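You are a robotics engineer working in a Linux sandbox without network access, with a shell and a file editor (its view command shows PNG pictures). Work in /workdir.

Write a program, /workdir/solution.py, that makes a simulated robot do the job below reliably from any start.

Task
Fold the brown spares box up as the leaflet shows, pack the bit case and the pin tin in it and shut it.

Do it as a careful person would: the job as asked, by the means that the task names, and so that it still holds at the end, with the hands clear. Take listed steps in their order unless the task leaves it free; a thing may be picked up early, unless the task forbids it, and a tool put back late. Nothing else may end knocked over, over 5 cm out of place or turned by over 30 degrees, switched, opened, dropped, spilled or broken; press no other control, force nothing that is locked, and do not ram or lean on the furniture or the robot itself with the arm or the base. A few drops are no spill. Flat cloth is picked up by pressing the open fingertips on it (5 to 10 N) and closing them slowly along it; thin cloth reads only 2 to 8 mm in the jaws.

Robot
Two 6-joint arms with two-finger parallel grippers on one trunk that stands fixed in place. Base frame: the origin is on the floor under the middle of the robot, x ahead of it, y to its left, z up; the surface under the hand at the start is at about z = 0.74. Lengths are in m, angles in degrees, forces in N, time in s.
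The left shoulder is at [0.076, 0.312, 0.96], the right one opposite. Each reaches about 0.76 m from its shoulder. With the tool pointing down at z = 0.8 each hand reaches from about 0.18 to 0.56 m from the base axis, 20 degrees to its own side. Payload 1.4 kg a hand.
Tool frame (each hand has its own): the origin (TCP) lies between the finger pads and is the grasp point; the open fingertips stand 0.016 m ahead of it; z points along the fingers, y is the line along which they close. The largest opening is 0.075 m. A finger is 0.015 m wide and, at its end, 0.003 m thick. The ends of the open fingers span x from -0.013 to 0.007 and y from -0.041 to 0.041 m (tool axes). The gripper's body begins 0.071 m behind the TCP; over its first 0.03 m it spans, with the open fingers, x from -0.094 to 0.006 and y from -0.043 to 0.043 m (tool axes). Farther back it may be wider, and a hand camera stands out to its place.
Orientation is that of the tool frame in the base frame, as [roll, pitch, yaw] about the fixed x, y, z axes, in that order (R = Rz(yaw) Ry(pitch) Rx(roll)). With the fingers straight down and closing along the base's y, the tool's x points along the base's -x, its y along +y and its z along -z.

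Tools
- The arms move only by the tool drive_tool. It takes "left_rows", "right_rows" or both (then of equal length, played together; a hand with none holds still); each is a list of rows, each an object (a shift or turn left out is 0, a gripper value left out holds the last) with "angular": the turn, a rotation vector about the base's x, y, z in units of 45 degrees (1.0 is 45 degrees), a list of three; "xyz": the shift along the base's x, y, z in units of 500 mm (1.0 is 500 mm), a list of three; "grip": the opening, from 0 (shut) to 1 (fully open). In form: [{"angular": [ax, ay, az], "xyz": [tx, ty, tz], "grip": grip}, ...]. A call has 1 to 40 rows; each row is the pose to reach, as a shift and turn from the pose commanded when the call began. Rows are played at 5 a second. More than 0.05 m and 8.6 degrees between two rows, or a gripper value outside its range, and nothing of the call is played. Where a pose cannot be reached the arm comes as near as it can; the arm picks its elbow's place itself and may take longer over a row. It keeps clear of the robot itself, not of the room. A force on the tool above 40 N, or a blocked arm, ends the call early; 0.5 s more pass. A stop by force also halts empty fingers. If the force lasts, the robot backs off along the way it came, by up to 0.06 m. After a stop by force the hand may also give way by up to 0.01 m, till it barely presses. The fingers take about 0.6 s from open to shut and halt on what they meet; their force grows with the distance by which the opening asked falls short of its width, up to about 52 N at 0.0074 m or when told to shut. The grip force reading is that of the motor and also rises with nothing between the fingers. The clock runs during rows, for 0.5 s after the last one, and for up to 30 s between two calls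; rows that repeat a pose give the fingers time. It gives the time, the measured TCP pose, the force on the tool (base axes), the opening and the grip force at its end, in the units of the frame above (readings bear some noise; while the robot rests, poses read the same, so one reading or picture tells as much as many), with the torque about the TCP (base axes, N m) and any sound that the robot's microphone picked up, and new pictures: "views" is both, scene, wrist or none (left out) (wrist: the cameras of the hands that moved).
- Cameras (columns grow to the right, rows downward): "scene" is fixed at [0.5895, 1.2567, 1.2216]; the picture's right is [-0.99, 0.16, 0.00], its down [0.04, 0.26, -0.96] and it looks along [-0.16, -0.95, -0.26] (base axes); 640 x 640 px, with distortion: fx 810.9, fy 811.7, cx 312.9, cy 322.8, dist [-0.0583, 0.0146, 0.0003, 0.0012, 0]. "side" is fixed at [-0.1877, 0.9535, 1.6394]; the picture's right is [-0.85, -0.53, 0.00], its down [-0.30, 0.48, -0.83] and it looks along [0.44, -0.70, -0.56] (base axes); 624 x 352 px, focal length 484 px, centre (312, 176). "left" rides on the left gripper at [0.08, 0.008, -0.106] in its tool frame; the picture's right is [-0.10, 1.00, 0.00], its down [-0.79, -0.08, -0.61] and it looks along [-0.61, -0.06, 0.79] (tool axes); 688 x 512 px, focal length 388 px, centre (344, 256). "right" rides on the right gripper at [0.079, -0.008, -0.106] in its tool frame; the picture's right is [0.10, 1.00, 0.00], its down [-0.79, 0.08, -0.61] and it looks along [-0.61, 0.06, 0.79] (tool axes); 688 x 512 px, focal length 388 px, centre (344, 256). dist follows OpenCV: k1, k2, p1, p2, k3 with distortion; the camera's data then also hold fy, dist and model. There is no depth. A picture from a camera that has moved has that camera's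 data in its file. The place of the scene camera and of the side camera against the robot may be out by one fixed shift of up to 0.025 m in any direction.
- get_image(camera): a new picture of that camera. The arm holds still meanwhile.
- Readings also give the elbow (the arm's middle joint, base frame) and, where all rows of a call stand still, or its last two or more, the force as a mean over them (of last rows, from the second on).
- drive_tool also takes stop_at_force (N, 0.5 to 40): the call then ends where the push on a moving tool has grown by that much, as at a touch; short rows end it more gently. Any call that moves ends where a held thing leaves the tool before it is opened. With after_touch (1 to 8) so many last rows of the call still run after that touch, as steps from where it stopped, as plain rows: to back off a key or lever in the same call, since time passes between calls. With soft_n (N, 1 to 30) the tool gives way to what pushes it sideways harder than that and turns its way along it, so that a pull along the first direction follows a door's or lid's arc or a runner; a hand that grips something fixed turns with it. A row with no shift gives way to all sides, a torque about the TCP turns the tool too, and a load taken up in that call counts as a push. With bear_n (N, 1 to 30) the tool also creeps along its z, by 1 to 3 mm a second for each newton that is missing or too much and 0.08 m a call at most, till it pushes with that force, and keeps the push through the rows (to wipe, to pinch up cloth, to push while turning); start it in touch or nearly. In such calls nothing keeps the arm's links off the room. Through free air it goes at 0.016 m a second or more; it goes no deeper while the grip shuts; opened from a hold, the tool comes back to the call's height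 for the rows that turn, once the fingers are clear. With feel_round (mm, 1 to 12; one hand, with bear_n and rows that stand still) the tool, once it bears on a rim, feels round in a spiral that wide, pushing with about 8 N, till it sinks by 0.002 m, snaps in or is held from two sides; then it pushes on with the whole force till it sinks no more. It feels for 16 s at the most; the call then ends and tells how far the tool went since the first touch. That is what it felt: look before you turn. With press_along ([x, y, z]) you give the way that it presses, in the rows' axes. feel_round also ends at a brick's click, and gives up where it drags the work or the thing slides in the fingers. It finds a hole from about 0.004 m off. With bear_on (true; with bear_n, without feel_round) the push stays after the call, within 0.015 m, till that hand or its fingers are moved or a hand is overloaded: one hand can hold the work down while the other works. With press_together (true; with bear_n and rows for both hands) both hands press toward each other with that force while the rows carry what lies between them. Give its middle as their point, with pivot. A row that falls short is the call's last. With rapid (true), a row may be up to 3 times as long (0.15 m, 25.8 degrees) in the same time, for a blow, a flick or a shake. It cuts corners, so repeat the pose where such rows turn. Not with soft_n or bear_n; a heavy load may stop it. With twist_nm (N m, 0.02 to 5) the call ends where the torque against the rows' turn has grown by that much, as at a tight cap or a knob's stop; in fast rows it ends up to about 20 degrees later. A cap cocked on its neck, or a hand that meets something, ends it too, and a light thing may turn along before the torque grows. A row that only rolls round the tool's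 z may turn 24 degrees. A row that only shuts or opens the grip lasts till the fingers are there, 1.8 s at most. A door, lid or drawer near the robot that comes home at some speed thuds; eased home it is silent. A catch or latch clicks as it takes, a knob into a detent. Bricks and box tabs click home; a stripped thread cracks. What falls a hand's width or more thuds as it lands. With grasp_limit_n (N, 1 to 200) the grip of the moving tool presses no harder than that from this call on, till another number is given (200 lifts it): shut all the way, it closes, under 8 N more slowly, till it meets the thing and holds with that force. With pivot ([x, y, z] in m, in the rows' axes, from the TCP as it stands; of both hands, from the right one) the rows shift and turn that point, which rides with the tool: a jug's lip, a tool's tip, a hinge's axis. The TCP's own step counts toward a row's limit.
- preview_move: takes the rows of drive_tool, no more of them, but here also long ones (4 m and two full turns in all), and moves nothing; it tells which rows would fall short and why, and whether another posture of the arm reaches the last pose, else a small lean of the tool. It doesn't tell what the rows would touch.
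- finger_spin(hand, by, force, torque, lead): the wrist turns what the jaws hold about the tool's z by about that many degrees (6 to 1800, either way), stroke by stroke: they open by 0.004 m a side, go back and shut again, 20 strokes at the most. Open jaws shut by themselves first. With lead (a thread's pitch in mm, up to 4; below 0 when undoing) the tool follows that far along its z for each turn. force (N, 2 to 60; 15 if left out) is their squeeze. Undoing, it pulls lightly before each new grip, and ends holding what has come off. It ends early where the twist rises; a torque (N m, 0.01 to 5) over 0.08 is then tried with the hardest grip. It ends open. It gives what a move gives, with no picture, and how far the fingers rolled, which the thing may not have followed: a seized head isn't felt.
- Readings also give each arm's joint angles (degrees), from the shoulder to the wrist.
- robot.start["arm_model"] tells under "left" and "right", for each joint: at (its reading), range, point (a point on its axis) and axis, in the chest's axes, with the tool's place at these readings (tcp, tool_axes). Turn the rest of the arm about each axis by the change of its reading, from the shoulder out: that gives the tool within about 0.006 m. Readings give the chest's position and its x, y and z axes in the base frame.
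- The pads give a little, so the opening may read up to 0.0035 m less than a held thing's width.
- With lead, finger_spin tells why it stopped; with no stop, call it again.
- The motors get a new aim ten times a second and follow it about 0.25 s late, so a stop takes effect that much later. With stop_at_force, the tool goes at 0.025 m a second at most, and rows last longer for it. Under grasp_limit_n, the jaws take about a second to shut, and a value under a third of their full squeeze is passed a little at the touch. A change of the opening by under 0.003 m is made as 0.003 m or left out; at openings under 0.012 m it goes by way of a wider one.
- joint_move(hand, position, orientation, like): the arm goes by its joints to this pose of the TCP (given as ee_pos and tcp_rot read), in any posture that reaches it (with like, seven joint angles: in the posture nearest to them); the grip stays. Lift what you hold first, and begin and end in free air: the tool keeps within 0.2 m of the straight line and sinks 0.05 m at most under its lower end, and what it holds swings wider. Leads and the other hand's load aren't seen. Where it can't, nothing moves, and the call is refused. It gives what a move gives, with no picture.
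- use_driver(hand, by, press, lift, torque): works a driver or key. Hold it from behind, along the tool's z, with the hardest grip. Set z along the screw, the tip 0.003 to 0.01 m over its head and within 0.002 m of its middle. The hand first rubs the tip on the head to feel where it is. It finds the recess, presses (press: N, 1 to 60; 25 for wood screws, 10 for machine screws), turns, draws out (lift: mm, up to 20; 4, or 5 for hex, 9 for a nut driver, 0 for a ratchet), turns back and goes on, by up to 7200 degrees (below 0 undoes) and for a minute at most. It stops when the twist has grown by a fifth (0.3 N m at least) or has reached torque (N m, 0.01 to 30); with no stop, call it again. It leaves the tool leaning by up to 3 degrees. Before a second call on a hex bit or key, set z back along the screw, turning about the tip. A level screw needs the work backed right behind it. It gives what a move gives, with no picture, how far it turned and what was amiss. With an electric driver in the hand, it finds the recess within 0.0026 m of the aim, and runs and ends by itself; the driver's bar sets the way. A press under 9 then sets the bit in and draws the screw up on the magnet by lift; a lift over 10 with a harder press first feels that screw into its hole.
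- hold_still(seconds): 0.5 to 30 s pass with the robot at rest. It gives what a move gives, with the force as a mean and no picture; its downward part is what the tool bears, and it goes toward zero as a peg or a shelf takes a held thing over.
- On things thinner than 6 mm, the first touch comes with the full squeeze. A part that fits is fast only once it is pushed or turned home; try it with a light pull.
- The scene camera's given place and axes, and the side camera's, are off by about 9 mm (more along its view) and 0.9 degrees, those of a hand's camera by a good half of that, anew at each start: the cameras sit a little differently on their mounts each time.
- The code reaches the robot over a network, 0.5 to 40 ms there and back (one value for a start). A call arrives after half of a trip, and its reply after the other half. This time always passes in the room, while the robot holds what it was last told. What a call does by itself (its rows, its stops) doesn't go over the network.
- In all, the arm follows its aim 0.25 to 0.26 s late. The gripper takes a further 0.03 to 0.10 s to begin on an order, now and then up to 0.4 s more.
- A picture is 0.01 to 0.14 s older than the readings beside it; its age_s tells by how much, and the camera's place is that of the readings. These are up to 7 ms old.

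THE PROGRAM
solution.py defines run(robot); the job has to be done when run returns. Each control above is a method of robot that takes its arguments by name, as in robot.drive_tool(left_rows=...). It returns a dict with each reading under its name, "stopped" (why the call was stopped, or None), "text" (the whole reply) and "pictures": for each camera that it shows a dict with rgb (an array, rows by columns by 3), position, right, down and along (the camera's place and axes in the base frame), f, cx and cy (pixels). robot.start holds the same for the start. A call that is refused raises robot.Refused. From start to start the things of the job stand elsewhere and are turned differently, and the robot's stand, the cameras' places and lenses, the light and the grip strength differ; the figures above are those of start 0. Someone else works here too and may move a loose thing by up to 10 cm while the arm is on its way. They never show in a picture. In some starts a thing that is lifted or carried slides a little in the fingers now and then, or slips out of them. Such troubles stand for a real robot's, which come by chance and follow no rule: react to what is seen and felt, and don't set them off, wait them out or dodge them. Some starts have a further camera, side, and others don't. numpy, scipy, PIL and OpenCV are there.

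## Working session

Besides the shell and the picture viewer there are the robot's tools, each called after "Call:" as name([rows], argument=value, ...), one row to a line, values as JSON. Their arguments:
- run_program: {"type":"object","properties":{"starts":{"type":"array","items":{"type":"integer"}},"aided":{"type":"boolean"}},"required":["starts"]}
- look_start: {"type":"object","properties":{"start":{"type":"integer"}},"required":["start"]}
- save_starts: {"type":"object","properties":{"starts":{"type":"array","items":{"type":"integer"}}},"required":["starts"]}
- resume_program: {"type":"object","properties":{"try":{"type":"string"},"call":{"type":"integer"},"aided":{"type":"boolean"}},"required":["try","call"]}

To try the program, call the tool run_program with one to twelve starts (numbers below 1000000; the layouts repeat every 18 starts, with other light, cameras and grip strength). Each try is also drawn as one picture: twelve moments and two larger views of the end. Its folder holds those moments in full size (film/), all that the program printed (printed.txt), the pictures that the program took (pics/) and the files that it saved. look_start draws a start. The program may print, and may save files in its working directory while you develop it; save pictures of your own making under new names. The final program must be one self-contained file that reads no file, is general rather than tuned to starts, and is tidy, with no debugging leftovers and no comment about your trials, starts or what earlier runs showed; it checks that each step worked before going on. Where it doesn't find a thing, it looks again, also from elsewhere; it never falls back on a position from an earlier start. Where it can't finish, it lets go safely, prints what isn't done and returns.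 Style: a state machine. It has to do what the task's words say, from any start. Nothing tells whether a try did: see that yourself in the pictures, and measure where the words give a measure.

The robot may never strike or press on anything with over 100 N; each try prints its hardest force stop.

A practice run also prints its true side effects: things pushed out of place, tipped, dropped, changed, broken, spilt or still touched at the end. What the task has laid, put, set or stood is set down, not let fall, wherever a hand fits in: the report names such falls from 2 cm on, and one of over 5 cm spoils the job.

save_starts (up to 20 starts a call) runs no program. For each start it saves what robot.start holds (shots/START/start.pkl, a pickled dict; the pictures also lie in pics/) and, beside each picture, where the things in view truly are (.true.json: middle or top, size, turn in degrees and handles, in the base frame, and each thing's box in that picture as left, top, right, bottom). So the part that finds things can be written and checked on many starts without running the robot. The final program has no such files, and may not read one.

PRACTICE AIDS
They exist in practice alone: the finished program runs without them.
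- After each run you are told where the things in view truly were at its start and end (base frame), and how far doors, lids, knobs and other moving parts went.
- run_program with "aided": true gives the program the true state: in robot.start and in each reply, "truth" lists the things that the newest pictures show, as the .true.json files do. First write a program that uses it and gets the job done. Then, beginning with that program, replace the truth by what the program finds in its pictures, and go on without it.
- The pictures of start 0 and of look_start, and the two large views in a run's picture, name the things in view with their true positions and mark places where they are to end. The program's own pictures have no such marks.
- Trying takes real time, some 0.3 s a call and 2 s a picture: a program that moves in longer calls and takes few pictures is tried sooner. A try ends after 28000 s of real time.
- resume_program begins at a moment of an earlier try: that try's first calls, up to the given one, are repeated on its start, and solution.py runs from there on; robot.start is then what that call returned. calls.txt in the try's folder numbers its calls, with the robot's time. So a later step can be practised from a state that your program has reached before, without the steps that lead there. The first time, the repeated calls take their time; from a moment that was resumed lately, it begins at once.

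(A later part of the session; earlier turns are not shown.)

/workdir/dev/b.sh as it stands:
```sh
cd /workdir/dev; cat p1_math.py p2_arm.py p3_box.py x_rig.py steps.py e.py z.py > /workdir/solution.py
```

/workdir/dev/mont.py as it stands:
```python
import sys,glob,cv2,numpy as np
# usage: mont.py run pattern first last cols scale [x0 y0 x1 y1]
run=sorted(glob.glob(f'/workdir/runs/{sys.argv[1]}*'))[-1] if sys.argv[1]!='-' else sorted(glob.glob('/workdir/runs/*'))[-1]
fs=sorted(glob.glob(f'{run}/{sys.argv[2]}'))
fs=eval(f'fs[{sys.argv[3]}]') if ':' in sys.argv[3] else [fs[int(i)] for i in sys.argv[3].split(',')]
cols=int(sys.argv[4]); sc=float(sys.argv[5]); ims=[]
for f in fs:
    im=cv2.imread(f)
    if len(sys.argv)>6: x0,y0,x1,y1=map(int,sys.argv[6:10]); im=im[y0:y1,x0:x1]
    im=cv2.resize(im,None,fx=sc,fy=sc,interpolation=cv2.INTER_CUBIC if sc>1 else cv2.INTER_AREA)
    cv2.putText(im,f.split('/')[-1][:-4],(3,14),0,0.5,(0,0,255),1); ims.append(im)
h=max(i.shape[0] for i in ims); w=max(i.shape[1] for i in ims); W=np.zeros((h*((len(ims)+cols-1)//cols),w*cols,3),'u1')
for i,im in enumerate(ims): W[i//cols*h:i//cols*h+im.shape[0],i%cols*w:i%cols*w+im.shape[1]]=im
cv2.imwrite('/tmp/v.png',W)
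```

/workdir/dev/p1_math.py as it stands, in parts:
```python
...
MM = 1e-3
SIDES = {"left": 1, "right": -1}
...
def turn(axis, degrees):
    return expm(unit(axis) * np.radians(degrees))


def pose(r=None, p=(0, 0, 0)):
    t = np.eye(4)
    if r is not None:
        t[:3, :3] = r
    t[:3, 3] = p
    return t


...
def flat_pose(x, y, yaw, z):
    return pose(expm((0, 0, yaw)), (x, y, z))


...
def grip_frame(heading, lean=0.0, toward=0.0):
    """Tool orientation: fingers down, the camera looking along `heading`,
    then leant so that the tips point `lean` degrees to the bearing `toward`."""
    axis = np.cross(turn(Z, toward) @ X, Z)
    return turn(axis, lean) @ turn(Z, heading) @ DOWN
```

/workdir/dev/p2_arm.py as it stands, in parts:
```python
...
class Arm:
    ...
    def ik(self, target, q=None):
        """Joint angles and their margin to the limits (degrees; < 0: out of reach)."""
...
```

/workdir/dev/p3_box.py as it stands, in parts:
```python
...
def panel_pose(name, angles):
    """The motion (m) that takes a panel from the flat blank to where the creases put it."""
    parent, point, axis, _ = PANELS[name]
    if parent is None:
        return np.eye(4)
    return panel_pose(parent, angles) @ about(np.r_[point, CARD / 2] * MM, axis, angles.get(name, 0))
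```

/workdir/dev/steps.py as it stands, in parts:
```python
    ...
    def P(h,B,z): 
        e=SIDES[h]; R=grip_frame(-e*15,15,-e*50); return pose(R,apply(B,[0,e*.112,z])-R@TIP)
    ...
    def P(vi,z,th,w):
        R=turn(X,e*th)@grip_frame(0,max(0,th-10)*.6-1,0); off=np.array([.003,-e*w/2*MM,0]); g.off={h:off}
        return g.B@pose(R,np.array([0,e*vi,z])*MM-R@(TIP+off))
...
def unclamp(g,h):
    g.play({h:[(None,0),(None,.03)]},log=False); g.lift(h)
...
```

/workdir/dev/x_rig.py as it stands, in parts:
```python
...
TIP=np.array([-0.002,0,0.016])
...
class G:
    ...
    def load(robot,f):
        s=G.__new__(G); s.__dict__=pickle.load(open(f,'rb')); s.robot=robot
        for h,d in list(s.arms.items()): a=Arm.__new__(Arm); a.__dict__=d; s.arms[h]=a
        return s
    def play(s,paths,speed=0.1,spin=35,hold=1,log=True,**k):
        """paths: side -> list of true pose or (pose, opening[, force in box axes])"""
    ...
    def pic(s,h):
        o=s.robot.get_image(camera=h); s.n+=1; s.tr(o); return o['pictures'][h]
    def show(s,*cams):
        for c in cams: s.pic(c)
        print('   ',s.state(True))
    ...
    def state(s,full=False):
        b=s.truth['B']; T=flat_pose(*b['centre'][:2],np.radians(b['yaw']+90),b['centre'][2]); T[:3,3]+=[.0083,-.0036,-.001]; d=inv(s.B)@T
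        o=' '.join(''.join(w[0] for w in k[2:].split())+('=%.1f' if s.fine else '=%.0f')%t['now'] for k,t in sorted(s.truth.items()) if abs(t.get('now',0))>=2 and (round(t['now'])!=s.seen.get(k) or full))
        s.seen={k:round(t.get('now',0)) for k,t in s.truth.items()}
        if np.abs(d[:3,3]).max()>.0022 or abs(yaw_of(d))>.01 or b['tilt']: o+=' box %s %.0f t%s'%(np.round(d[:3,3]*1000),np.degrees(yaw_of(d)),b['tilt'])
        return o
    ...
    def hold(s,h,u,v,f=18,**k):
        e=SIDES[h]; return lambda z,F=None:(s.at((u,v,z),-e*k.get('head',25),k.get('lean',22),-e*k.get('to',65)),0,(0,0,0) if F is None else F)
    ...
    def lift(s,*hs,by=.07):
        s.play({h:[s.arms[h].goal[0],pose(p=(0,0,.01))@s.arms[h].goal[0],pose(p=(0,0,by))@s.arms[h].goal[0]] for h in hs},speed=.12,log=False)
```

Call:
resume_program(try="045_start1", call=145, aided=true)

```text
start 1: the program ran to its end; ended at 393 s after 25 calls; force stops 0; side effects: spares inner is still touched; picture: runs/046_start1/film.png
truly, at the start (base frame, m): brown spares box middle [0.407, -0.049, 0.741], turned -94.0 degrees; bit case middle [0.448, -0.266, 0.749], turned -175.0 degrees; brown spares box inside top [0.409, -0.049, 0.743], turned -94.0 degrees; pin tin middle [0.47, 0.129, 0.749], turned 23.0 degrees; brown spares box right front ear middle [0.315, -0.157, 0.741], turned to -0.0 degrees (shut 90.0, open 0.0); brown spares box right side middle [0.4, -0.162, 0.741], turned to 0.0 degrees (shut 90.0, open 0.0); brown spares box right back ear middle [0.482, -0.167, 0.741], turned to 0.0 degrees (shut 90.0, open 0.0); brown spares box front wall middle [0.324, -0.044, 0.741], turned to -0.0 degrees (shut 90.0, open 0.0); brown spares box wall top middle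 [0.299, -0.042, 0.741], turned to -0.0 degrees (shut 90.0, open 0.0); brown spares box inner wall middle [0.275, -0.041, 0.741], turned to 0.0 degrees (shut 90.0, open 0.0); brown spares box back wall middle [0.49, -0.055, 0.741], turned to -0.0 degrees (shut 90.0, open 0.0); brown spares box right lid wing middle [0.564, -0.162, 0.741], turned to 0.0 degrees (shut 90.0, open 0.0); brown spares box left front ear middle [0.329, 0.069, 0.741], turned to -0.0 degrees (shut 90.0, open 0.0); brown spares box lid middle [0.568, -0.06, 0.741], turned to -0.0 degrees (shut 90.0, open 0.0); brown spares box left side middle [0.414, 0.064, 0.741], turned to 0.0 degrees (shut 90.0, open 0.0); box leaflet middle [0.533, -0.546, 0.873], turned -94.0 degrees
truly, at the end (base frame, m): brown spares box middle [0.381, 0.049, 0.741], turned -93.0 degrees; bit case middle [0.448, -0.266, 0.749], turned -175.0 degrees; brown spares box inside top [0.383, 0.049, 0.743], turned -93.0 degrees; pin tin middle [0.29, 0.331, 0.749], turned 0.0 degrees; brown spares box inner wall middle [0.317, 0.052, 0.792], turned to 53.4 degrees (shut 90.0, open 0.0); brown spares box wall top middle [0.297, 0.054, 0.781], turned to 47.8 degrees (shut 90.0, open 0.0); brown spares box left front ear middle [0.324, 0.122, 0.768], turned to 84.4 degrees (shut 90.0, open 0.0); brown spares box front wall middle [0.307, 0.053, 0.76], turned to 56.4 degrees (shut 90.0, open 0.0); brown spares box right front ear middle [0.317, -0.017, 0.768], turned to 87.3 degrees (shut 90.0, open 0.0); brown spares box left side middle [0.387, 0.145, 0.763], turned to 77.8 degrees (shut 90.0, open 0.0); brown spares box right side middle [0.375, -0.047, 0.763], turned to 78.1 degrees (shut 90.0, open 0.0); brown spares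 box left back ear middle [0.446, 0.117, 0.768], turned to 84.6 degrees (shut 90.0, open 0.0); brown spares box right back ear middle [0.438, -0.027, 0.767], turned to 82.1 degrees (shut 90.0, open 0.0); brown spares box back wall middle [0.464, 0.044, 0.741], turned to -0.0 degrees (shut 90.0, open 0.0); brown spares box lid middle [0.542, 0.039, 0.742], turned to 0.0 degrees (shut 90.0, open 0.0); brown spares box left lid wing middle [0.551, 0.141, 0.742], turned to 0.0 degrees (shut 90.0, open 0.0)
truly, parts that move: brown spares box right front ear turns from 90 (shut) to 0 (open) degrees: -0 at the start, -0 to 112.3 on the way, 87.3 at the end; brown spares box right side turns from 90 (shut) to 0 (open) degrees: 0 at the start, 0 to 89.6 on the way, 78.1 at the end; brown spares box right back ear turns from 90 (shut) to 0 (open) degrees: 0 at the start, 0 to 82.2 on the way, 82.1 at the end; brown spares box front wall turns from 90 (shut) to 0 (open) degrees: -0 at the start, -0 to 91.6 on the way, 56.4 at the end; brown spares box wall top turns from 90 (shut) to 0 (open) degrees: -0 at the start, -0.2 to 80.8 on the way, 47.8 at the end; brown spares box inner wall turns from 90 (shut) to 0 (open) degrees: 0 at the start, 0 to 93.3 on the way, 53.4 at the end; brown spares box back wall turns from 90 (shut) to 0 (open) degrees: -0 at the start, -0.3 to 2.1 on the way, -0 at the end; brown spares box right lid wing turns from 90 (shut) to 0 (open) degrees: 0 at the start, 0 to 0.8 on the way, 0.8 at the end
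32.1  16.8] [-46.1  32.   17.1] F [1 2 8] w 15.7 gf 8 iw=87.1 wt=79.9 box [2. 1. 0.] -1 t0
fw=88.5 iw=87.1 lbe=84.6 lfe=89.5 ls=88.3 rbe=82.2 rfe=89.5 rs=88.3 wt=79.9 box [2. 1. 0.] -1 t0
#155 l tips [-61.9  32.   16.8] [-46.2  31.9  17.2] F [-1  2 10] w 15.7 gf 10  box [2. 1. 0.] -1 t0
fw=88.5 iw=87.1 lbe=84.6 lfe=89.5 ls=88.3 rbe=82.2 rfe=89.5 rs=88.3 wt=79.9 box [2. 1. 0.] -1 t0
#156 l tips [-61.9  32.1  16.8] [-46.2  32.   17.2] F [0 1 9] w 15.7 gf 15  box [2. 1. 0.] -1 t0
fw=88.5 iw=87.2 lbe=84.6 lfe=89.5 ls=88.3 rbe=82.2 rfe=89.5 rs=88.3 wt=79.8 box [2. 1. 0.] -1 t0
#157 l tips [-61.8  32.   16.8] [-46.4  31.9  17.2] F [-1  2  9] w 15.4 gf 20 fw=88.6 iw=88.1 wt=79.2 box [2. 1. 0.] -1 t0
fw=88.6 iw=88.1 lbe=84.6 lfe=89.6 ls=88.3 rbe=82.2 rfe=89.6 rs=88.3 wt=79.2 box [2. 1. 0.] -1 t0
#158 l tips [-61.3  32.3  17.1] [-47.   32.2  17.4] F [ 0  3 10] w 14.3 gf 26 iw=93.1 wt=75.7 box [2. 1. 0.] -1 t0
fw=89.3 iw=93.1 lbe=84.6 lfe=90.3 ls=88.1 rbe=82.2 rfe=90.3 rs=88.1 wt=75.7 box [2. 1. 0.] -1 t0
#159 r tips [-60.5 -60.9  42. ] F [-1 -1 25] w 0.0 gf 40  box [2. 1. 0.] -1 t0
fw=89.3 iw=93.3 lbe=84.6 lfe=90.3 ls=88.1 rbe=82.2 rfe=90.3 rs=88.1 wt=75.7 box [2. 1. 0.] -1 t0
#161 l tips [-61.1  32.4  17.1] [-46.8  32.2  17.5] F [-1  1  6] w 14.3 gf 13 iw=92.4 wt=76.6 box [2. 1. 0.] -1 t0
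fw=88.8 iw=92.4 lbe=84.6 lfe=89.7 ls=88.1 rbe=82.2 rfe=89.7 rs=88.1 wt=76.6 box [2. 1. 0.] -1 t0
#162 l tips [-61.5  32.2  17.1] [-46.8  32.   17.5] F [ 0 -1  6] w 14.7 gf 7  box [2. 1. 0.] -1 t0
fw=88.7 iw=92.1 lbe=84.6 lfe=89.6 ls=88.1 rbe=82.2 rfe=89.6 rs=88.1 wt=76.9 box [2. 1. 0.] -1 t0
#163 l tips [-61.5  32.2  17.1] [-46.8  32.   17.5] F [0 1 6] w 14.7 gf 7  box [2. 1. 0.] -1 t0
fw=88.7 iw=92.1 lbe=84.6 lfe=89.6 ls=88.1 rbe=82.2 rfe=89.6 rs=88.1 wt=76.9 box [2. 1. 0.] -1 t0
#164 l tips [-61.4  32.3  17.1] [-46.7  32.1  17.5] F [0 1 5] w 14.7 gf 5  box [2. 1. 0.] -1 t0
fw=88.7 iw=92.1 lbe=84.6 lfe=89.6 ls=88.1 rbe=82.1 rfe=89.6 rs=88.1 wt=76.9 box [2. 1. 0.] -1 t0
#165 l tips [-61.3  32.   17.2] [-46.6  31.8  17.6] F [0 2 2] w 14.7 gf 6  box [2. 1. 0.] -1 t0
fw=88.7 iw=92.1 lbe=84.6 lfe=89.5 ls=88.1 rbe=82.1 rfe=89.6 rs=88.1 wt=76.9 box [2. 1. 0.] -1 t0
#166 l tips [-69.1  31.3  16.8] [-39.4  31.1  17.5] F [-1  1  0] w 29.7 gf 0 iw=91.2 lfe=89.4 rfe=89.4 box [2. 1. 0.] -1 t0
    fw=88.5 iw=90.0 lbe=84.6 lfe=89.4 ls=88.2 rbe=82.1 rfe=89.4 rs=88.2 wt=78.2 box [2. 1. 0.] -1 t0
    fw=56.4 iw=53.4 lbe=84.6 lfe=84.4 ls=77.8 rbe=82.1 rfe=87.3 rs=78.1 wt=47.8 box [7. 2. 0.] -0 t0
```

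```bash
cd /workdir; cat runs/046_start1/printed.txt | head -20; ls runs/046_start1/pics | grep png; ls runs/004_start1/pics | grep png | head -30; python3 dev/mont.py - 'pics/*right.png' -2: 2 1
```

```text
fw=90.7 iw=61.8 lbe=84.6 lfe=93.9 ls=87.1 rbe=82.2 rfe=92.7 rs=87.9 wt=70.6 box [2. 1. 0.] -1 t0
#147 l tips [-61.9  32.1  18.6] [-41.3  32.   18.8] F [-1  1  4] w 20.6 gf 2 fw=88.7 iw=78.4 lfe=90.2 ls=88.2 rfe=90.1 wt=80.3 box [2. 1. 0.] -1 t0
#148 l tips [-61.9  32.1  17.1] [-45.5  32.   17.4] F [0 1 9] w 16.4 gf 5 iw=86.3 box [2. 1. 0.] -1 t0
fw=88.9 iw=86.3 lbe=84.6 lfe=90.0 ls=88.3 rbe=82.2 rfe=90.0 rs=88.2 wt=80.0 box [2. 1. 0.] -1 t0
fw=88.8 iw=86.3 lbe=84.6 lfe=89.9 ls=88.3 rbe=82.2 rfe=89.5 rs=88.4 wt=80.1 box [2. 1. 0.] -1 t0
#151 r tips [-56.4 -53.8  55.2] F [0 0 0] w 0.0 gf 40  box [2. 1. 0.] -1 t0
#152 r tips [-57.3 -56.8  46.2] F [ 0  0 12] w 0.0 gf 40 fw=88.5 wt=80.8 box [2. 1. 0.] -1 t0
fw=88.5 iw=85.6 lbe=84.6 lfe=89.5 ls=88.4 rbe=82.2 rfe=89.5 rs=88.4 wt=80.8 box [2. 1. 0.] -1 t0
#154 l tips [-61.8  32.1  16.8] [-46.1  32.   17.1] F [1 2 8] w 15.7 gf 8 iw=87.1 wt=79.9 box [2. 1. 0.] -1 t0
fw=88.5 iw=87.1 lbe=84.6 lfe=89.5 ls=88.3 rbe=82.2 rfe=89.5 rs=88.3 wt=79.9 box [2. 1. 0.] -1 t0
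#155 l tips [-61.9  32.   16.8] [-46.2  31.9  17.2] F [-1  2 10] w 15.7 gf 10  box [2. 1. 0.] -1 t0
fw=88.5 iw=87.1 lbe=84.6 lfe=89.5 ls=88.3 rbe=82.2 rfe=89.5 rs=88.3 wt=79.9 box [2. 1. 0.] -1 t0
#156 l tips [-61.9  32.1  16.8] [-46.2  32.   17.2] F [0 1 9] w 15.7 gf 15  box [2. 1. 0.] -1 t0
fw=88.5 iw=87.2 lbe=84.6 lfe=89.5 ls=88.3 rbe=82.2 rfe=89.5 rs=88.3 wt=79.8 box [2. 1. 0.] -1 t0
#157 l tips [-61.8  32.   16.8] [-46.4  31.9  17.2] F [-1  2  9] w 15.4 gf 20 fw=88.6 iw=88.1 wt=79.2 box [2. 1. 0.] -1 t0
fw=88.6 iw=88.1 lbe=84.6 lfe=89.6 ls=88.3 rbe=82.2 rfe=89.6 rs=88.3 wt=79.2 box [2. 1. 0.] -1 t0
#158 l tips [-61.3  32.3  17.1] [-47.   32.2  17.4] F [ 0  3 10] w 14.3 gf 26 iw=93.1 wt=75.7 box [2. 1. 0.] -1 t0
fw=89.3 iw=93.1 lbe=84.6 lfe=90.3 ls=88.1 rbe=82.2 rfe=90.3 rs=88.1 wt=75.7 box [2. 1. 0.] -1 t0
#159 r tips [-60.5 -60.9  42. ] F [-1 -1 25] w 0.0 gf 40  box [2. 1. 0.] -1 t0
fw=89.3 iw=93.3 lbe=84.6 lfe=90.3 ls=88.1 rbe=82.2 rfe=90.3 rs=88.1 wt=75.7 box [2. 1. 0.] -1 t0
188_left.png
196_right.png
204_right.png
212_left.png
215_left.png
000_left.png
000_right.png
000_scene.png
000_side.png
004_left.png
006_left.png
008_left.png
011_left.png
013_left.png
015_left.png
018_left.png
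020_left.png
024_right.png
027_right.png
029_right.png
032_right.png
034_right.png
036_right.png
039_right.png
041_right.png
057_left.png
059_left.png
061_left.png
064_left.png
066_left.png
068_left.png
070_left.png
072_left.png
```

View /tmp/v.png

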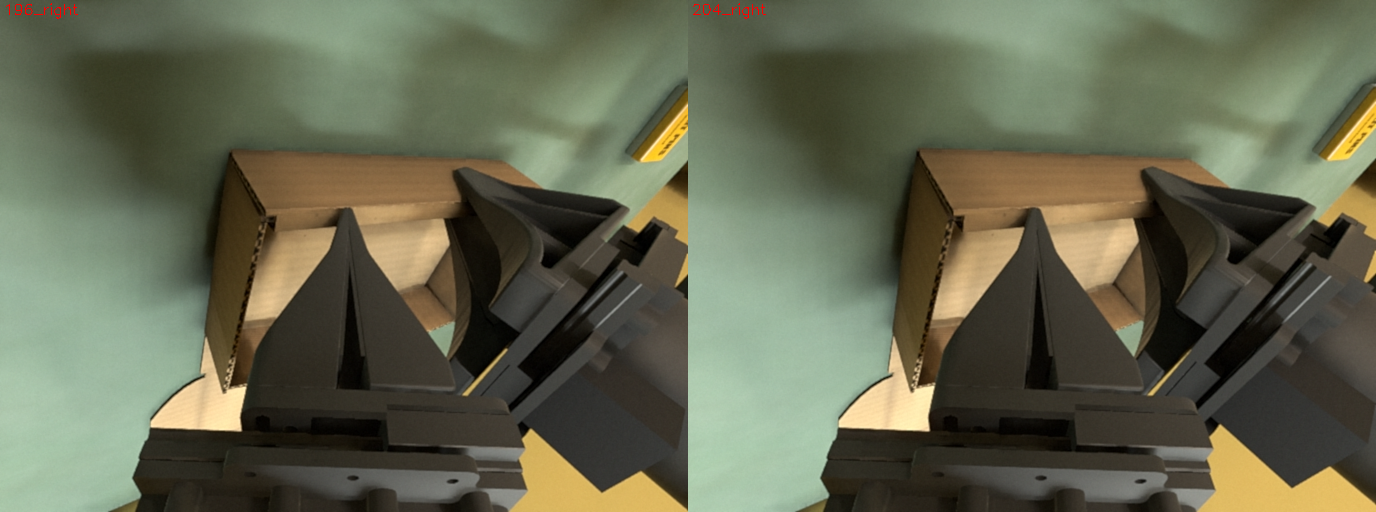

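```bash
cd /workdir; cat > dev/e.py <<'E'
def run(robot):
    g=G.load(robot,'/workdir/runs/045_start1/state145.pkl'); g.pic('left'); g.fine=True; v=35; out=14
    def Q(z,w,lean,fz,fu=0):
        R=turn(Y,-lean)@grip_frame(-90,out,-90)
        return (g.B@pose(R,np.array([-64,v,z])*MM-R@(TIP+[.003,-w/2*MM,0])),w*MM,(fu,0,-fz))
    g.play({'left':[Q(17,26,0,3),Q(15,22,0,2)]},speed=.01,hold=3)
    g.play({'left':[(Q(13,10,0,4)[0],0,(0,0,-2))]},speed=.01,hold=8,grasp_limit_n=30)
    unclamp(g,'right')
    H=g.hold('right',-54.5,-55,lean=30,to=85,head=10)
    g.play({'right':[H(90),H(55)]},speed=.1,log=False); g.play({'right':[H(48),H(47,(0,0,-12))]},speed=.05)
    g.play({'right':[H(47,(0,0,-25))]},speed=.05,hold=4)
    g.play({'right':[H(47,(0,0,-35))]},speed=.05,hold=4); g.pic('right'); print(g.state(True))
    g.play({'right':[H(47,(0,0,-25))]},speed=.05,hold=4)
    for f in (12,4):
        g.play({'left':[(Q(12,10,0,4)[0],0,(0,0,-3))]},speed=.01,hold=6,grasp_limit_n=f)
    g.play({'left':[(None,.014)]},hold=4)
    g.play({'left':[(None,.03)]}); g.lift('left',by=.05); g.show('left'); g.lift('right'); g.show('left')
E
sh dev/b.sh
```

```text
(no output)
```

Call:
resume_program(try="045_start1", call=145, aided=true)

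```text
start 1: the program ran to its end; ended at 369 s after 10 calls; force stops 0; side effects: spares front is still touched; spares roll is still touched; spares inner is still touched; picture: runs/047_start1/film.png
truly, at the start (base frame, m): brown spares box middle [0.407, -0.049, 0.741], turned -94.0 degrees; bit case middle [0.448, -0.266, 0.749], turned -175.0 degrees; brown spares box inside top [0.409, -0.049, 0.743], turned -94.0 degrees; pin tin middle [0.47, 0.129, 0.749], turned 23.0 degrees; brown spares box right front ear middle [0.315, -0.157, 0.741], turned to -0.0 degrees (shut 90.0, open 0.0); brown spares box right side middle [0.4, -0.162, 0.741], turned to 0.0 degrees (shut 90.0, open 0.0); brown spares box right back ear middle [0.482, -0.167, 0.741], turned to 0.0 degrees (shut 90.0, open 0.0); brown spares box front wall middle [0.324, -0.044, 0.741], turned to -0.0 degrees (shut 90.0, open 0.0); brown spares box wall top middle [0.299, -0.042, 0.741], turned to -0.0 degrees (shut 90.0, open 0.0); brown spares box inner wall middle [0.275, -0.041, 0.741], turned to 0.0 degrees (shut 90.0, open 0.0); brown spares box back wall middle [0.49, -0.055, 0.741], turned to -0.0 degrees (shut 90.0, open 0.0); brown spares box right lid wing middle [0.564, -0.162, 0.741], turned to 0.0 degrees (shut 90.0, open 0.0); brown spares box left front ear middle [0.329, 0.069, 0.741], turned to -0.0 degrees (shut 90.0, open 0.0); brown spares box lid middle [0.568, -0.06, 0.741], turned to -0.0 degrees (shut 90.0, open 0.0); brown spares box left side middle [0.414, 0.064, 0.741], turned to 0.0 degrees (shut 90.0, open 0.0); box leaflet middle [0.533, -0.546, 0.873], turned -94.0 degrees
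truly, at the end (base frame, m): brown spares box middle [0.376, 0.048, 0.742], turned -94.0 degrees; bit case middle [0.448, -0.266, 0.749], turned -175.0 degrees; brown spares box inside top [0.378, 0.048, 0.744], turned -94.0 degrees; pin tin middle [0.29, 0.331, 0.749], turned 0.0 degrees; brown spares box left front ear middle [0.322, 0.117, 0.764], turned to 89.6 degrees (shut 90.0, open 0.0); brown spares box wall top middle [0.317, 0.052, 0.786], turned to 70.8 degrees (shut 90.0, open 0.0); brown spares box inner wall middle [0.321, 0.052, 0.766], turned to 109.3 degrees (shut 90.0, open 0.0); brown spares box front wall middle [0.314, 0.052, 0.763], turned to 89.9 degrees (shut 90.0, open 0.0); brown spares box right front ear middle [0.313, -0.013, 0.764], turned to 89.6 degrees (shut 90.0, open 0.0); brown spares box right side middle [0.37, -0.044, 0.764], turned to 88.2 degrees (shut 90.0, open 0.0); brown spares box left side middle [0.382, 0.14, 0.764], turned to 88.2 degrees (shut 90.0, open 0.0); brown spares box left back ear middle [0.441, 0.112, 0.766], turned to 84.6 degrees (shut 90.0, open 0.0); brown spares box right back ear middle [0.433, -0.024, 0.765], turned to 82.2 degrees (shut 90.0, open 0.0); brown spares box back wall middle [0.459, 0.043, 0.744], turned to -0.1 degrees (shut 90.0, open 0.0); brown spares box lid middle [0.537, 0.038, 0.745], turned to -0.0 degrees (shut 90.0, open 0.0); brown spares box right lid wing middle [0.533, -0.065, 0.745], turned to 0.8 degrees (shut 90.0, open 0.0)
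truly, parts that move: brown spares box right front ear turns from 90 (shut) to 0 (open) degrees: -0 at the start, -0 to 92.7 on the way, 89.6 at the end; brown spares box right side turns from 90 (shut) to 0 (open) degrees: 0 at the start, 0 to 88.2 on the way, 88.2 at the end; brown spares box right back ear turns from 90 (shut) to 0 (open) degrees: 0 at the start, 0 to 82.2 on the way, 82.2 at the end; brown spares box front wall turns from 90 (shut) to 0 (open) degrees: -0 at the start, -0 to 90.7 on the way, 89.9 at the end; brown spares box wall top turns from 90 (shut) to 0 (open) degrees: -0 at the start, -0 to 79.8 on the way, 70.8 at the end; brown spares box inner wall turns from 90 (shut) to 0 (open) degrees: 0 at the start, 0 to 110.7 on the way, 109.3 at the end; brown spares box back wall turns from 90 (shut) to 0 (open) degrees: -0 at the start, -0.1 to 0.1 on the way, -0.1 at the end; brown spares box right lid wing turns from 90 (shut) to 0 (open) degrees: 0 at the start, 0 to 0.8 on the way, 0.8 at the end
#147 l tips [-61.5  32.5  19.6] [-40.9  32.4  19.8] F [-1  0  4] w 20.6 gf 2 fw=88.7 iw=77.9 lfe=90.2 ls=88.2 rfe=90.2 wt=79.8 box [2. 1. 0.] -1 t0
#148 l tips [-60.7  32.3  19.2] [-51.9  32.2  19.3] F [0 1 7] w 8.8 gf 30 fw=90.0 iw=110.7 wt=69.3 box [2. 1. 0.] -1 t0
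#152 r tips [-55.8 -56.8  47.1] F [-2 -1 13] w 0.0 gf 40 iw=110.1 wt=69.9 box [2. 1. 1.] -1 t0
#153 r tips [-60.2 -60.7  42. ] F [ 0 -1 24] w 0.0 gf 40  box [2. 1. 1.] -1 t1
  >> None ["right hand out of reach, approached as far as the arm can: row 4 (row 4: the arm would meet the robot's body; short by 0.009 m and 2.0 degrees)"]
    fw=89.9 iw=109.3 lbe=84.6 lfe=89.6 ls=88.2 rbe=82.2 rfe=89.6 rs=88.2 wt=70.8 box [2. 1. 1.] -1 t1
HALT
```

```bash
cd /workdir; cat dev/flat.py; python3 dev/mont.py 004 'pics/0[0-4]*left.png' 1:7 3 0.6
```

```text
import sys; sys.path.insert(0,'dev')
from kin import *; from lib0 import Rx,Ry,Rz,DOWN,rpy
import pickle,cv2
from scipy.ndimage import map_coordinates, gaussian_filter1d
def camT(p):
    U,_,V=np.linalg.svd(np.array([p['right'],p['down'],p['along']]).T); return T_(U@V,p['position'])
HALF=np.array([(-152.4,0),(-152.4,33),(-155.4,35),(-155.4,66),(-152.4,68),(-152.4,86.3),(-104.6,89.4),(-104.6,93.4),(-61.5,93.0),(-58.2,95.1),(-114,95.1),(-114,123),(-93.8,133.1),(-58.2,133.1),(-58.2,135),(58.2,135),(58.2,133),(89,133),(108.9,122.9),(108.9,95),(58.2,95),(61.5,91.8),(104.5,91.8),(104.5,87.3),(110.6,87.3),(112.6,94.4),(118,102.2),(129.4,111.6),(149.2,122.3),(197.8,122.3),(211.1,87.9),(218,87.9),(218.5,82.4),(253.1,70.6),(253.1,0)])
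SLOT=np.array([(-56.8,32.3),(-52.5,32.3),(-52.5,69.2),(-56.8,69.2),(-56.8,32.3)])
def samples(half=HALF,slot=SLOT,sp=3):
    P=[];N=[];I=[]
    for j,poly in enumerate((half,slot)):
        for i,(a,b) in enumerate(zip(poly[:-1],poly[1:])):
            L=np.linalg.norm(b-a)
            if L<7: continue
            n=int((L-3)/sp)+1; t=(b-a)/L
            for s in np.linspace(2,L-2,n):
                for m in (1,-1):
                    P.append((a+t*s)*[1,m]); N.append(np.array([-t[1],t[0]])*[1,m]); I.append(j*100+i)
    z=np.zeros((len(P),1))
    return np.hstack([P,z])/1000,np.hstack([N,z]),np.array(I)
def proj(p,X): return X[...,:2]/X[...,2:]*p['f']+[p['cx'],p['cy']]
def fit(p,M,P,N,ranges=(40,30,20,12,8,5,3,3),ret=False):
    """M: box (top face) in camera"""
    im=p['rgb'].astype('f4'); sm=cv2.GaussianBlur(im,(0,0),0.7)
    ch=cv2.GaussianBlur((sm[...,0]-sm[...,1])/(sm.sum(2)+30),(0,0),1.0)*1000
    dark=cv2.dilate(cv2.morphologyEx((sm.max(2)<85).astype('u1'),cv2.MORPH_OPEN,np.ones((7,7))),np.ones((9,9)))
    for r in ranges:
        X=P@M[:3,:3].T+M[:3,3]; x=proj(p,X)
        t=proj(p,X+np.cross([0,0,1],N)@M[:3,:3].T*1e-3)-x; n=np.c_[t[:,1],-t[:,0]]; n/=np.linalg.norm(n,axis=1)[:,None]
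        n*=np.sign(((proj(p,X+N@M[:3,:3].T*1e-3)-x)*n).sum(1))[:,None]
        s=np.arange(-r-1,r+1.01,0.5); Q=x[:,None]+s[None,:,None]*n[:,None]
        F=ch if r>8 else sm[...,0]
        prof=map_coordinates(F,[Q[...,1],Q[...,0]],order=1,mode='nearest')
        g=prof[:,:-4]-prof[:,4:]; ss=s[2:-2]
        i=np.clip((g*np.exp(-0.5*(ss/r)**2)).argmax(1),1,len(ss)-2); k=np.arange(len(i))
        a,b,c=g[k,i-1],g[k,i],g[k,i+1]; d=ss[i]+0.5*np.clip(0.5*(a-c)/np.minimum(a-2*b+c,-1e-6),-1,1)
        y=x+d[:,None]*n
        ok=(X[:,2]>0.03)&(y[:,0]>3)&(y[:,0]<684)&(y[:,1]>3)&(y[:,1]<508)&(b>(25 if r>8 else 15))
        ok[ok]&=dark[y[ok,1].astype(int),y[ok,0].astype(int)]==0
        if ok.sum()<20: return None
        for it in range(6):
            X=P[ok]@M[:3,:3].T+M[:3,3]; e=((y[ok]-proj(p,X))*n[ok]).sum(1)
            G=p['f']/X[:,2:]*np.c_[n[ok],-(n[ok]*X[:,:2]).sum(1)/X[:,2]]
            J=np.hstack([G,np.cross(X,G)]); w=1/(1+(e/(max(r/6,0.5)))**2)
            H=J.T@(J*w[:,None])+np.diag([1e4]*3+[1e3]*3)*(r>8)
            dx=np.linalg.solve(H,J.T@(w*e)); M=T_(rv(dx[3:]),dx[:3])@M
    inl=np.abs(e)<1
    if ret: return M,ok,y,n,e,H
    return M,inl.sum(),ok.sum(),np.sqrt(np.mean(e[inl]**2))
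def rect(p,M,S=4000):
    us=np.arange(-0.165,0.26,1/S); vs=np.arange(0.145,-0.14501,-1/S)
    U,V=np.meshgrid(us,vs); X=np.stack([U,V,0*U,0*U+1],-1)@M.T
    return cv2.remap(p['rgb'],(X[...,0]/X[...,2]*p['f']+p['cx']).astype('f4'),(X[...,1]/X[...,2]*p['f']+p['cy']).astype('f4'),cv2.INTER_CUBIC),X[...,2]
```

View /tmp/v.png

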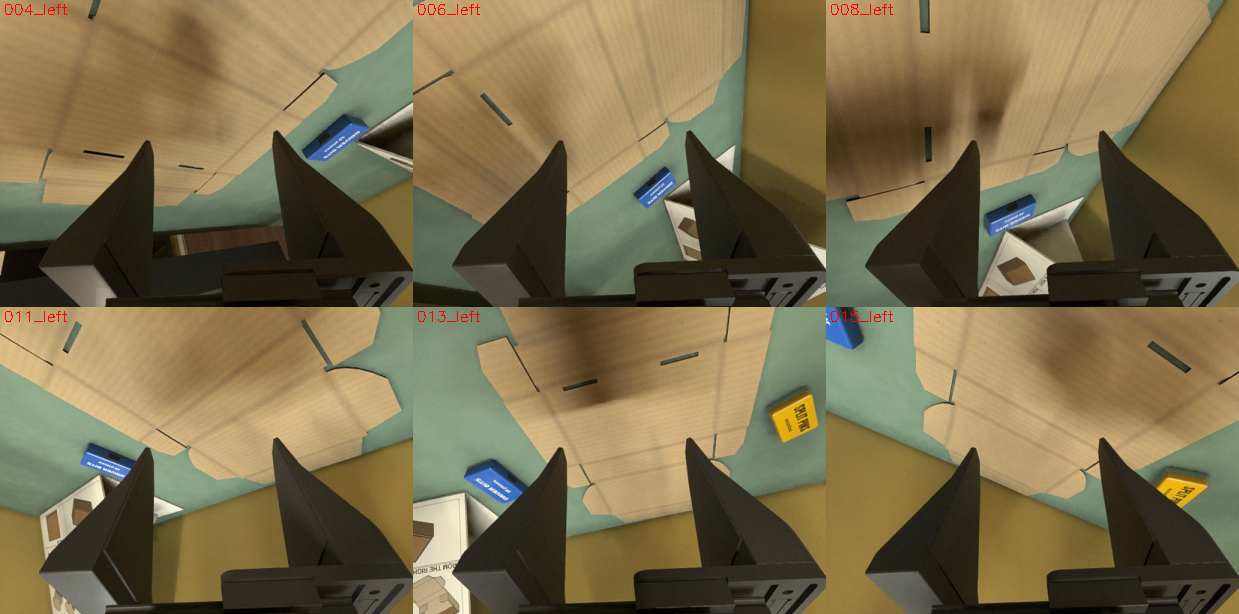

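```bash
cd /workdir; cat > dev/e.py <<'E'
def run(robot):
    g=G.load(robot,'/workdir/runs/045_start1/state145.pkl'); g.pic('left'); g.fine=True; v=35; out=14
    def Q(z,w,lean,fz,fu=0):
        R=turn(Y,-lean)@grip_frame(-90,out,-90)
        return (g.B@pose(R,np.array([-64,v,z])*MM-R@(TIP+[.003,-w/2*MM,0])),w*MM,(fu,0,-fz))
    g.play({'left':[Q(17,26,0,3),Q(15,22,0,2)]},speed=.01,hold=3)
    g.play({'left':[(Q(13,10,0,4)[0],0,(0,0,-2))]},speed=.01,hold=8,grasp_limit_n=25)
    unclamp(g,'right')
    H=g.hold('right',-51,-55,lean=30,to=85,head=10)
    g.play({'right':[H(90),H(55)]},speed=.1,log=False); g.play({'right':[H(48),H(47,(0,0,-15))]},speed=.05)
    for f in (14,8,4):
        g.play({'left':[(Q(12,10,0,4)[0],0,(0,0,-3))]},speed=.01,hold=6,grasp_limit_n=f)
    g.play({'left':[(None,.014)]},hold=4)
    g.play({'left':[(None,.03)]}); g.lift('left',by=.05); g.show('left'); g.lift('right'); g.show('left')
E
sh dev/b.sh
```

```text
(no output)
```

Call:
resume_program(try="045_start1", call=145, aided=true)

```text
start 1: the program ran to its end; ended at 378 s after 16 calls; force stops 0; side effects: none; picture: runs/048_start1/film.png
truly, at the start (base frame, m): brown spares box middle [0.407, -0.049, 0.741], turned -94.0 degrees; bit case middle [0.448, -0.266, 0.749], turned -175.0 degrees; brown spares box inside top [0.409, -0.049, 0.743], turned -94.0 degrees; pin tin middle [0.47, 0.129, 0.749], turned 23.0 degrees; brown spares box right front ear middle [0.315, -0.157, 0.741], turned to -0.0 degrees (shut 90.0, open 0.0); brown spares box right side middle [0.4, -0.162, 0.741], turned to 0.0 degrees (shut 90.0, open 0.0); brown spares box right back ear middle [0.482, -0.167, 0.741], turned to 0.0 degrees (shut 90.0, open 0.0); brown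 spares box front wall middle [0.324, -0.044, 0.741], turned to -0.0 degrees (shut 90.0, open 0.0); brown spares box wall top middle [0.299, -0.042, 0.741], turned to -0.0 degrees (shut 90.0, open 0.0); brown spares box inner wall middle [0.275, -0.041, 0.741], turned to 0.0 degrees (shut 90.0, open 0.0); brown spares box back wall middle [0.49, -0.055, 0.741], turned to -0.0 degrees (shut 90.0, open 0.0); brown spares box right lid wing middle [0.564, -0.162, 0.741], turned to 0.0 degrees (shut 90.0, open 0.0); brown spares box left front ear middle [0.329, 0.069, 0.741], turned to -0.0 degrees (shut 90.0, open 0.0); brown spares box lid middle [0.568, -0.06, 0.741], turned to -0.0 degrees (shut 90.0, open 0.0); brown spares box left side middle [0.414, 0.064, 0.741], turned to 0.0 degrees (shut 90.0, open 0.0); box leaflet middle [0.533, -0.546, 0.873], turned -94.0 degrees
truly, at the end (base frame, m): brown spares box middle [0.376, 0.049, 0.742], turned -94.0 degrees; bit case middle [0.448, -0.266, 0.749], turned -175.0 degrees; brown spares box inside top [0.378, 0.049, 0.743], turned -94.0 degrees; pin tin middle [0.29, 0.331, 0.749], turned 0.0 degrees; brown spares box wall top middle [0.318, 0.052, 0.785], turned to 80.6 degrees (shut 90.0, open 0.0); brown spares box left front ear middle [0.322, 0.117, 0.764], turned to 89.5 degrees (shut 90.0, open 0.0); brown spares box inner wall middle [0.322, 0.052, 0.764], turned to 98.3 degrees (shut 90.0, open 0.0); brown spares box front wall middle [0.315, 0.053, 0.763], turned to 89.4 degrees (shut 90.0, open 0.0); brown spares box left side middle [0.382, 0.14, 0.763], turned to 88.6 degrees (shut 90.0, open 0.0); brown spares box right front ear middle [0.314, -0.012, 0.764], turned to 89.5 degrees (shut 90.0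, open 0.0); brown spares box right side middle [0.37, -0.043, 0.763], turned to 88.6 degrees (shut 90.0, open 0.0); brown spares box left back ear middle [0.441, 0.112, 0.763], turned to 84.6 degrees (shut 90.0, open 0.0); brown spares box right back ear middle [0.433, -0.023, 0.763], turned to 82.2 degrees (shut 90.0, open 0.0); brown spares box back wall middle [0.459, 0.043, 0.742], turned to -0.0 degrees (shut 90.0, open 0.0); brown spares box lid middle [0.537, 0.038, 0.741], turned to 0.0 degrees (shut 90.0, open 0.0); brown spares box left lid wing middle [0.547, 0.14, 0.742], turned to 0.0 degrees (shut 90.0, open 0.0)
truly, parts that move: brown spares box right front ear turns from 90 (shut) to 0 (open) degrees: -0 at the start, -0 to 92.7 on the way, 89.5 at the end; brown spares box right side turns from 90 (shut) to 0 (open) degrees: 0 at the start, 0 to 88.6 on the way, 88.6 at the end; brown spares box right back ear turns from 90 (shut) to 0 (open) degrees: 0 at the start, 0 to 82.2 on the way, 82.2 at the end; brown spares box front wall turns from 90 (shut) to 0 (open) degrees: -0 at the start, -0 to 90.7 on the way, 89.4 at the end; brown spares box wall top turns from 90 (shut) to 0 (open) degrees: -0 at the start, -0 to 80.6 on the way, 80.6 at the end; brown spares box inner wall turns from 90 (shut) to 0 (open) degrees: 0 at the start, 0 to 109.9 on the way, 98.3 at the end; brown spares box back wall turns from 90 (shut) to 0 (open) degrees: -0 at the start, -0.3 to 0.1 on the way, -0 at the end; brown spares box right lid wing turns from 90 (shut) to 0 (open) degrees: 0 at the start, 0 to 0.8 on the way, 0.8 at the end
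#147 l tips [-62.   31.9  19.5] [-41.   31.8  19.7] F [1 0 4] w 21.0 gf 3 fw=88.8 iw=78.0 lfe=90.3 ls=88.2 rfe=90.2 wt=80.0 box [2. 1. 0.] -1 t0
#148 l tips [-60.8  32.1  18.4] [-52.   32.1  18.5] F [0 0 6] w 8.8 gf 35 fw=89.9 iw=109.9 wt=70.2 box [2. 1. 0.] -1 t0
#152 r tips [-52.4 -57.4  46.7] F [-1 -2 17] w 0.0 gf 40 iw=109.0 wt=71.1 box [2. 1. 1.] -1 t1
#153 l tips [-61.3  32.1  18.6] [-52.5  32.   18.8] F [0 2 7] w 8.8 gf 34  box [2. 1. 1.] -1 t1
#154 l tips [-61.4  32.1  18.6] [-52.6  32.   18.8] F [0 2 8] w 8.8 gf 35  box [2. 1. 1.] -1 t1
#155 l tips [-61.4  32.1  18.6] [-52.6  32.   18.7] F [1 2 9] w 8.8 gf 34  box [2. 1. 1.] -1 t1
  >> None ['heard: click, click']
#156 l tips [-64.6  31.4  15.6] [-51.   31.4  15.8] F [0 1 0] w 13.6 gf 0 fw=89.4 iw=98.3 ls=88.6 rs=88.6 wt=80.6 box [2. 1. 1.] -1 t0
#157 l tips [-72.3  31.5  15.3] [-42.6  31.5  15.6] F [0 0 1] w 29.7 gf 0  box [2. 1. 1.] -1 t0
    fw=89.4 iw=98.3 lbe=84.6 lfe=89.5 ls=88.6 rbe=82.2 rfe=89.5 rs=88.6 wt=80.6 box [2. 1. 1.] -1 t0
    fw=89.4 iw=98.3 lbe=84.6 lfe=89.5 ls=88.6 rbe=82.2 rfe=89.5 rs=88.6 wt=80.6 box [2. 2. 1.] -1 t0
```

```bash
cd /workdir; cat dev/off.py; cat > /tmp/a.py <<'E'
exec(open('/workdir/dev/off.py').read())
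TIP=np.array([-0.002,0,0.016])
a=A['left']; print(np.degrees(a.limits).round()); print(a.points.round(3), a.tool0[:3,3])
def wing(B,h,b,l,th,obl,s=75,r=15,flip=False):
    e=SIDES[h]; P=panel_pose(h+' wing',{'back':b,'lid':l,h+' wing':th})
    o=np.radians(obl); z=np.array([-np.cos(o),-e*np.sin(o),0]); x=np.array([-np.sin(o),e*np.cos(o),0])*(-1 if flip else 1); R=np.c_[x,np.cross(z,x),z]
    return B@P@pose(R,np.array([104.5+s,e*(87+r),1.5])*MM-R@TIP)
for h in SIDES:
  for bx,by,yaw in ((.31,.07,0),(.31,.07,-15),(.31,.07,15),(.31,.0,0),(.38,.05,0)):
    for b,l in ((50,10),(65,20)):
      print(h,bx,by,yaw,b+l,end=': ')
      for obl in (30,45,60,75,90):
        B=flat_pose(bx,by,np.radians(yaw),.74); q=None; m=[]
        for th in range(90,141,10):
            q,mm=A[h].ik(wing(B,h,b,l,th,obl),q); m.append(mm)
        q=None; m0=[]
        for th in range(90,-1,-15):
            q,mm=A[h].ik(wing(B,h,b,l,th,obl),q); m0.append(mm)
        print(f'[{obl}: {min(m0):4.0f} {min(m):4.0f}]',end=' ')
      print()
E
python3 /tmp/a.py
```

```text
import pickle,sys
exec(open('/workdir/dev/p1_math.py').read()+open('/workdir/dev/p2_arm.py').read()+open('/workdir/dev/p3_box.py').read())
np.set_printoptions(linewidth=200,suppress=True,precision=1)
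S=pickle.load(open('/workdir/shots/1/start.pkl','rb')); A={h:Arm(S,h) for h in SIDES}
TIP=np.array([-0.002,0,0.016])
[[-148.  173.]
 [ -88.  118.]
 [   2.  175.]
 [ -88.   88.]
 [   2.  178.]
 [-118.  118.]]
[[0.1 0.3 0.9]
 [0.1 0.3 1. ]
 [0.2 0.4 1.2]
 [0.4 0.5 1.2]
 [0.4 0.5 1.1]
 [0.4 0.5 1.1]] [0.4 0.5 0.9]
left 0.31 0.07 0 60: [30:   -8   -3] [45:   -2    5] [60:    1   11] [75:   -4   15] [90:  -41   15] 
left 0.31 0.07 0 85: [30:   36   32] [45:   34   28] [60:   18   17] [75:    5   -2] [90:  -36  -46] 
left 0.31 0.07 -15 60: [30:  -90   -9] [45:  -90    9] [60:  -90   22] [75:  -90   30] [90:  -90   17] 
left 0.31 0.07 -15 85: [30:   23   39] [45:   19   41] [60:    6   25] [75:  -16   13] [90:  -24  -22] 
left 0.31 0.07 15 60: [30:   12    2] [45:   21    3] [60:   25    3] [75:   12   -1] [90:  -10  -10] 
left 0.31 0.07 15 85: [30:   44   21] [45:   27   10] [60:   12   -5] [75:   -2  -25] [90:  -55  -52] 
left 0.31 0.0 0 60: [30:   -7  -90] [45:    6  -16] [60:   18   -9] [75:   11   -8] [90:    0  -13] 
left 0.31 0.0 0 85: [30:   41   23] [45:   41   18] [60:   24    6] [75:   12  -14] [90:  -25  -49] 
left 0.38 0.05 0 60: [30:  -90  -90] [45:  -90  -90] [60:  -90  -90] [75:  -21    4] [90:   -6   13] 
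left 0.38 0.05 0 85: [30:   28   25] [45:   32   28] [60:   28   26] [75:   13   12] [90:  -13  -37] 
right 0.31 0.07 0 60: [30:  -90  -90] [45:   14  -90] [60:   24  -90] [75:   12  -90] [90:    6  -90] 
right 0.31 0.07 0 85: [30:   43   11] [45:   46    3] [60:   32  -11] [75:   19  -90] [90:  -15  -90] 
right 0.31 0.07 -15 60: [30:   23  -90] [45:   36  -90] [60:   26  -90] [75:   20  -90] [90:  -10  -90] 
right 0.31 0.07 -15 85: [30:   45    4] [45:   41   -8] [60:   25  -30] [75:   13  -90] [90:  -27  -90] 
right 0.31 0.07 15 60: [30:  -90  -90] [45:  -90  -90] [60:  -90  -90] [75:   -6  -90] [90:   -1  -90] 
right 0.31 0.07 15 85: [30:   26   16] [45:   35   17] [60:   28   15] [75:   13    2] [90:   -6  -90] 
right 0.31 0.0 0 60: [30:   -7  -90] [45:    6  -16] [60:   18   -9] [75:   11   -8] [90:    0  -13] 
right 0.31 0.0 0 85: [30:   41   23] [45:   41   18] [60:   24    6] [75:   12  -14] [90:  -25  -49] 
right 0.38 0.05 0 60: [30:  -90  -90] [45:  -90  -90] [60:  -90  -90] [75:   11  -90] [90:    6  -90] 
right 0.38 0.05 0 85: [30:   31    5] [45:   44    2] [60:   30   -8] [75:   16  -90] [90:   -4  -90] 
```

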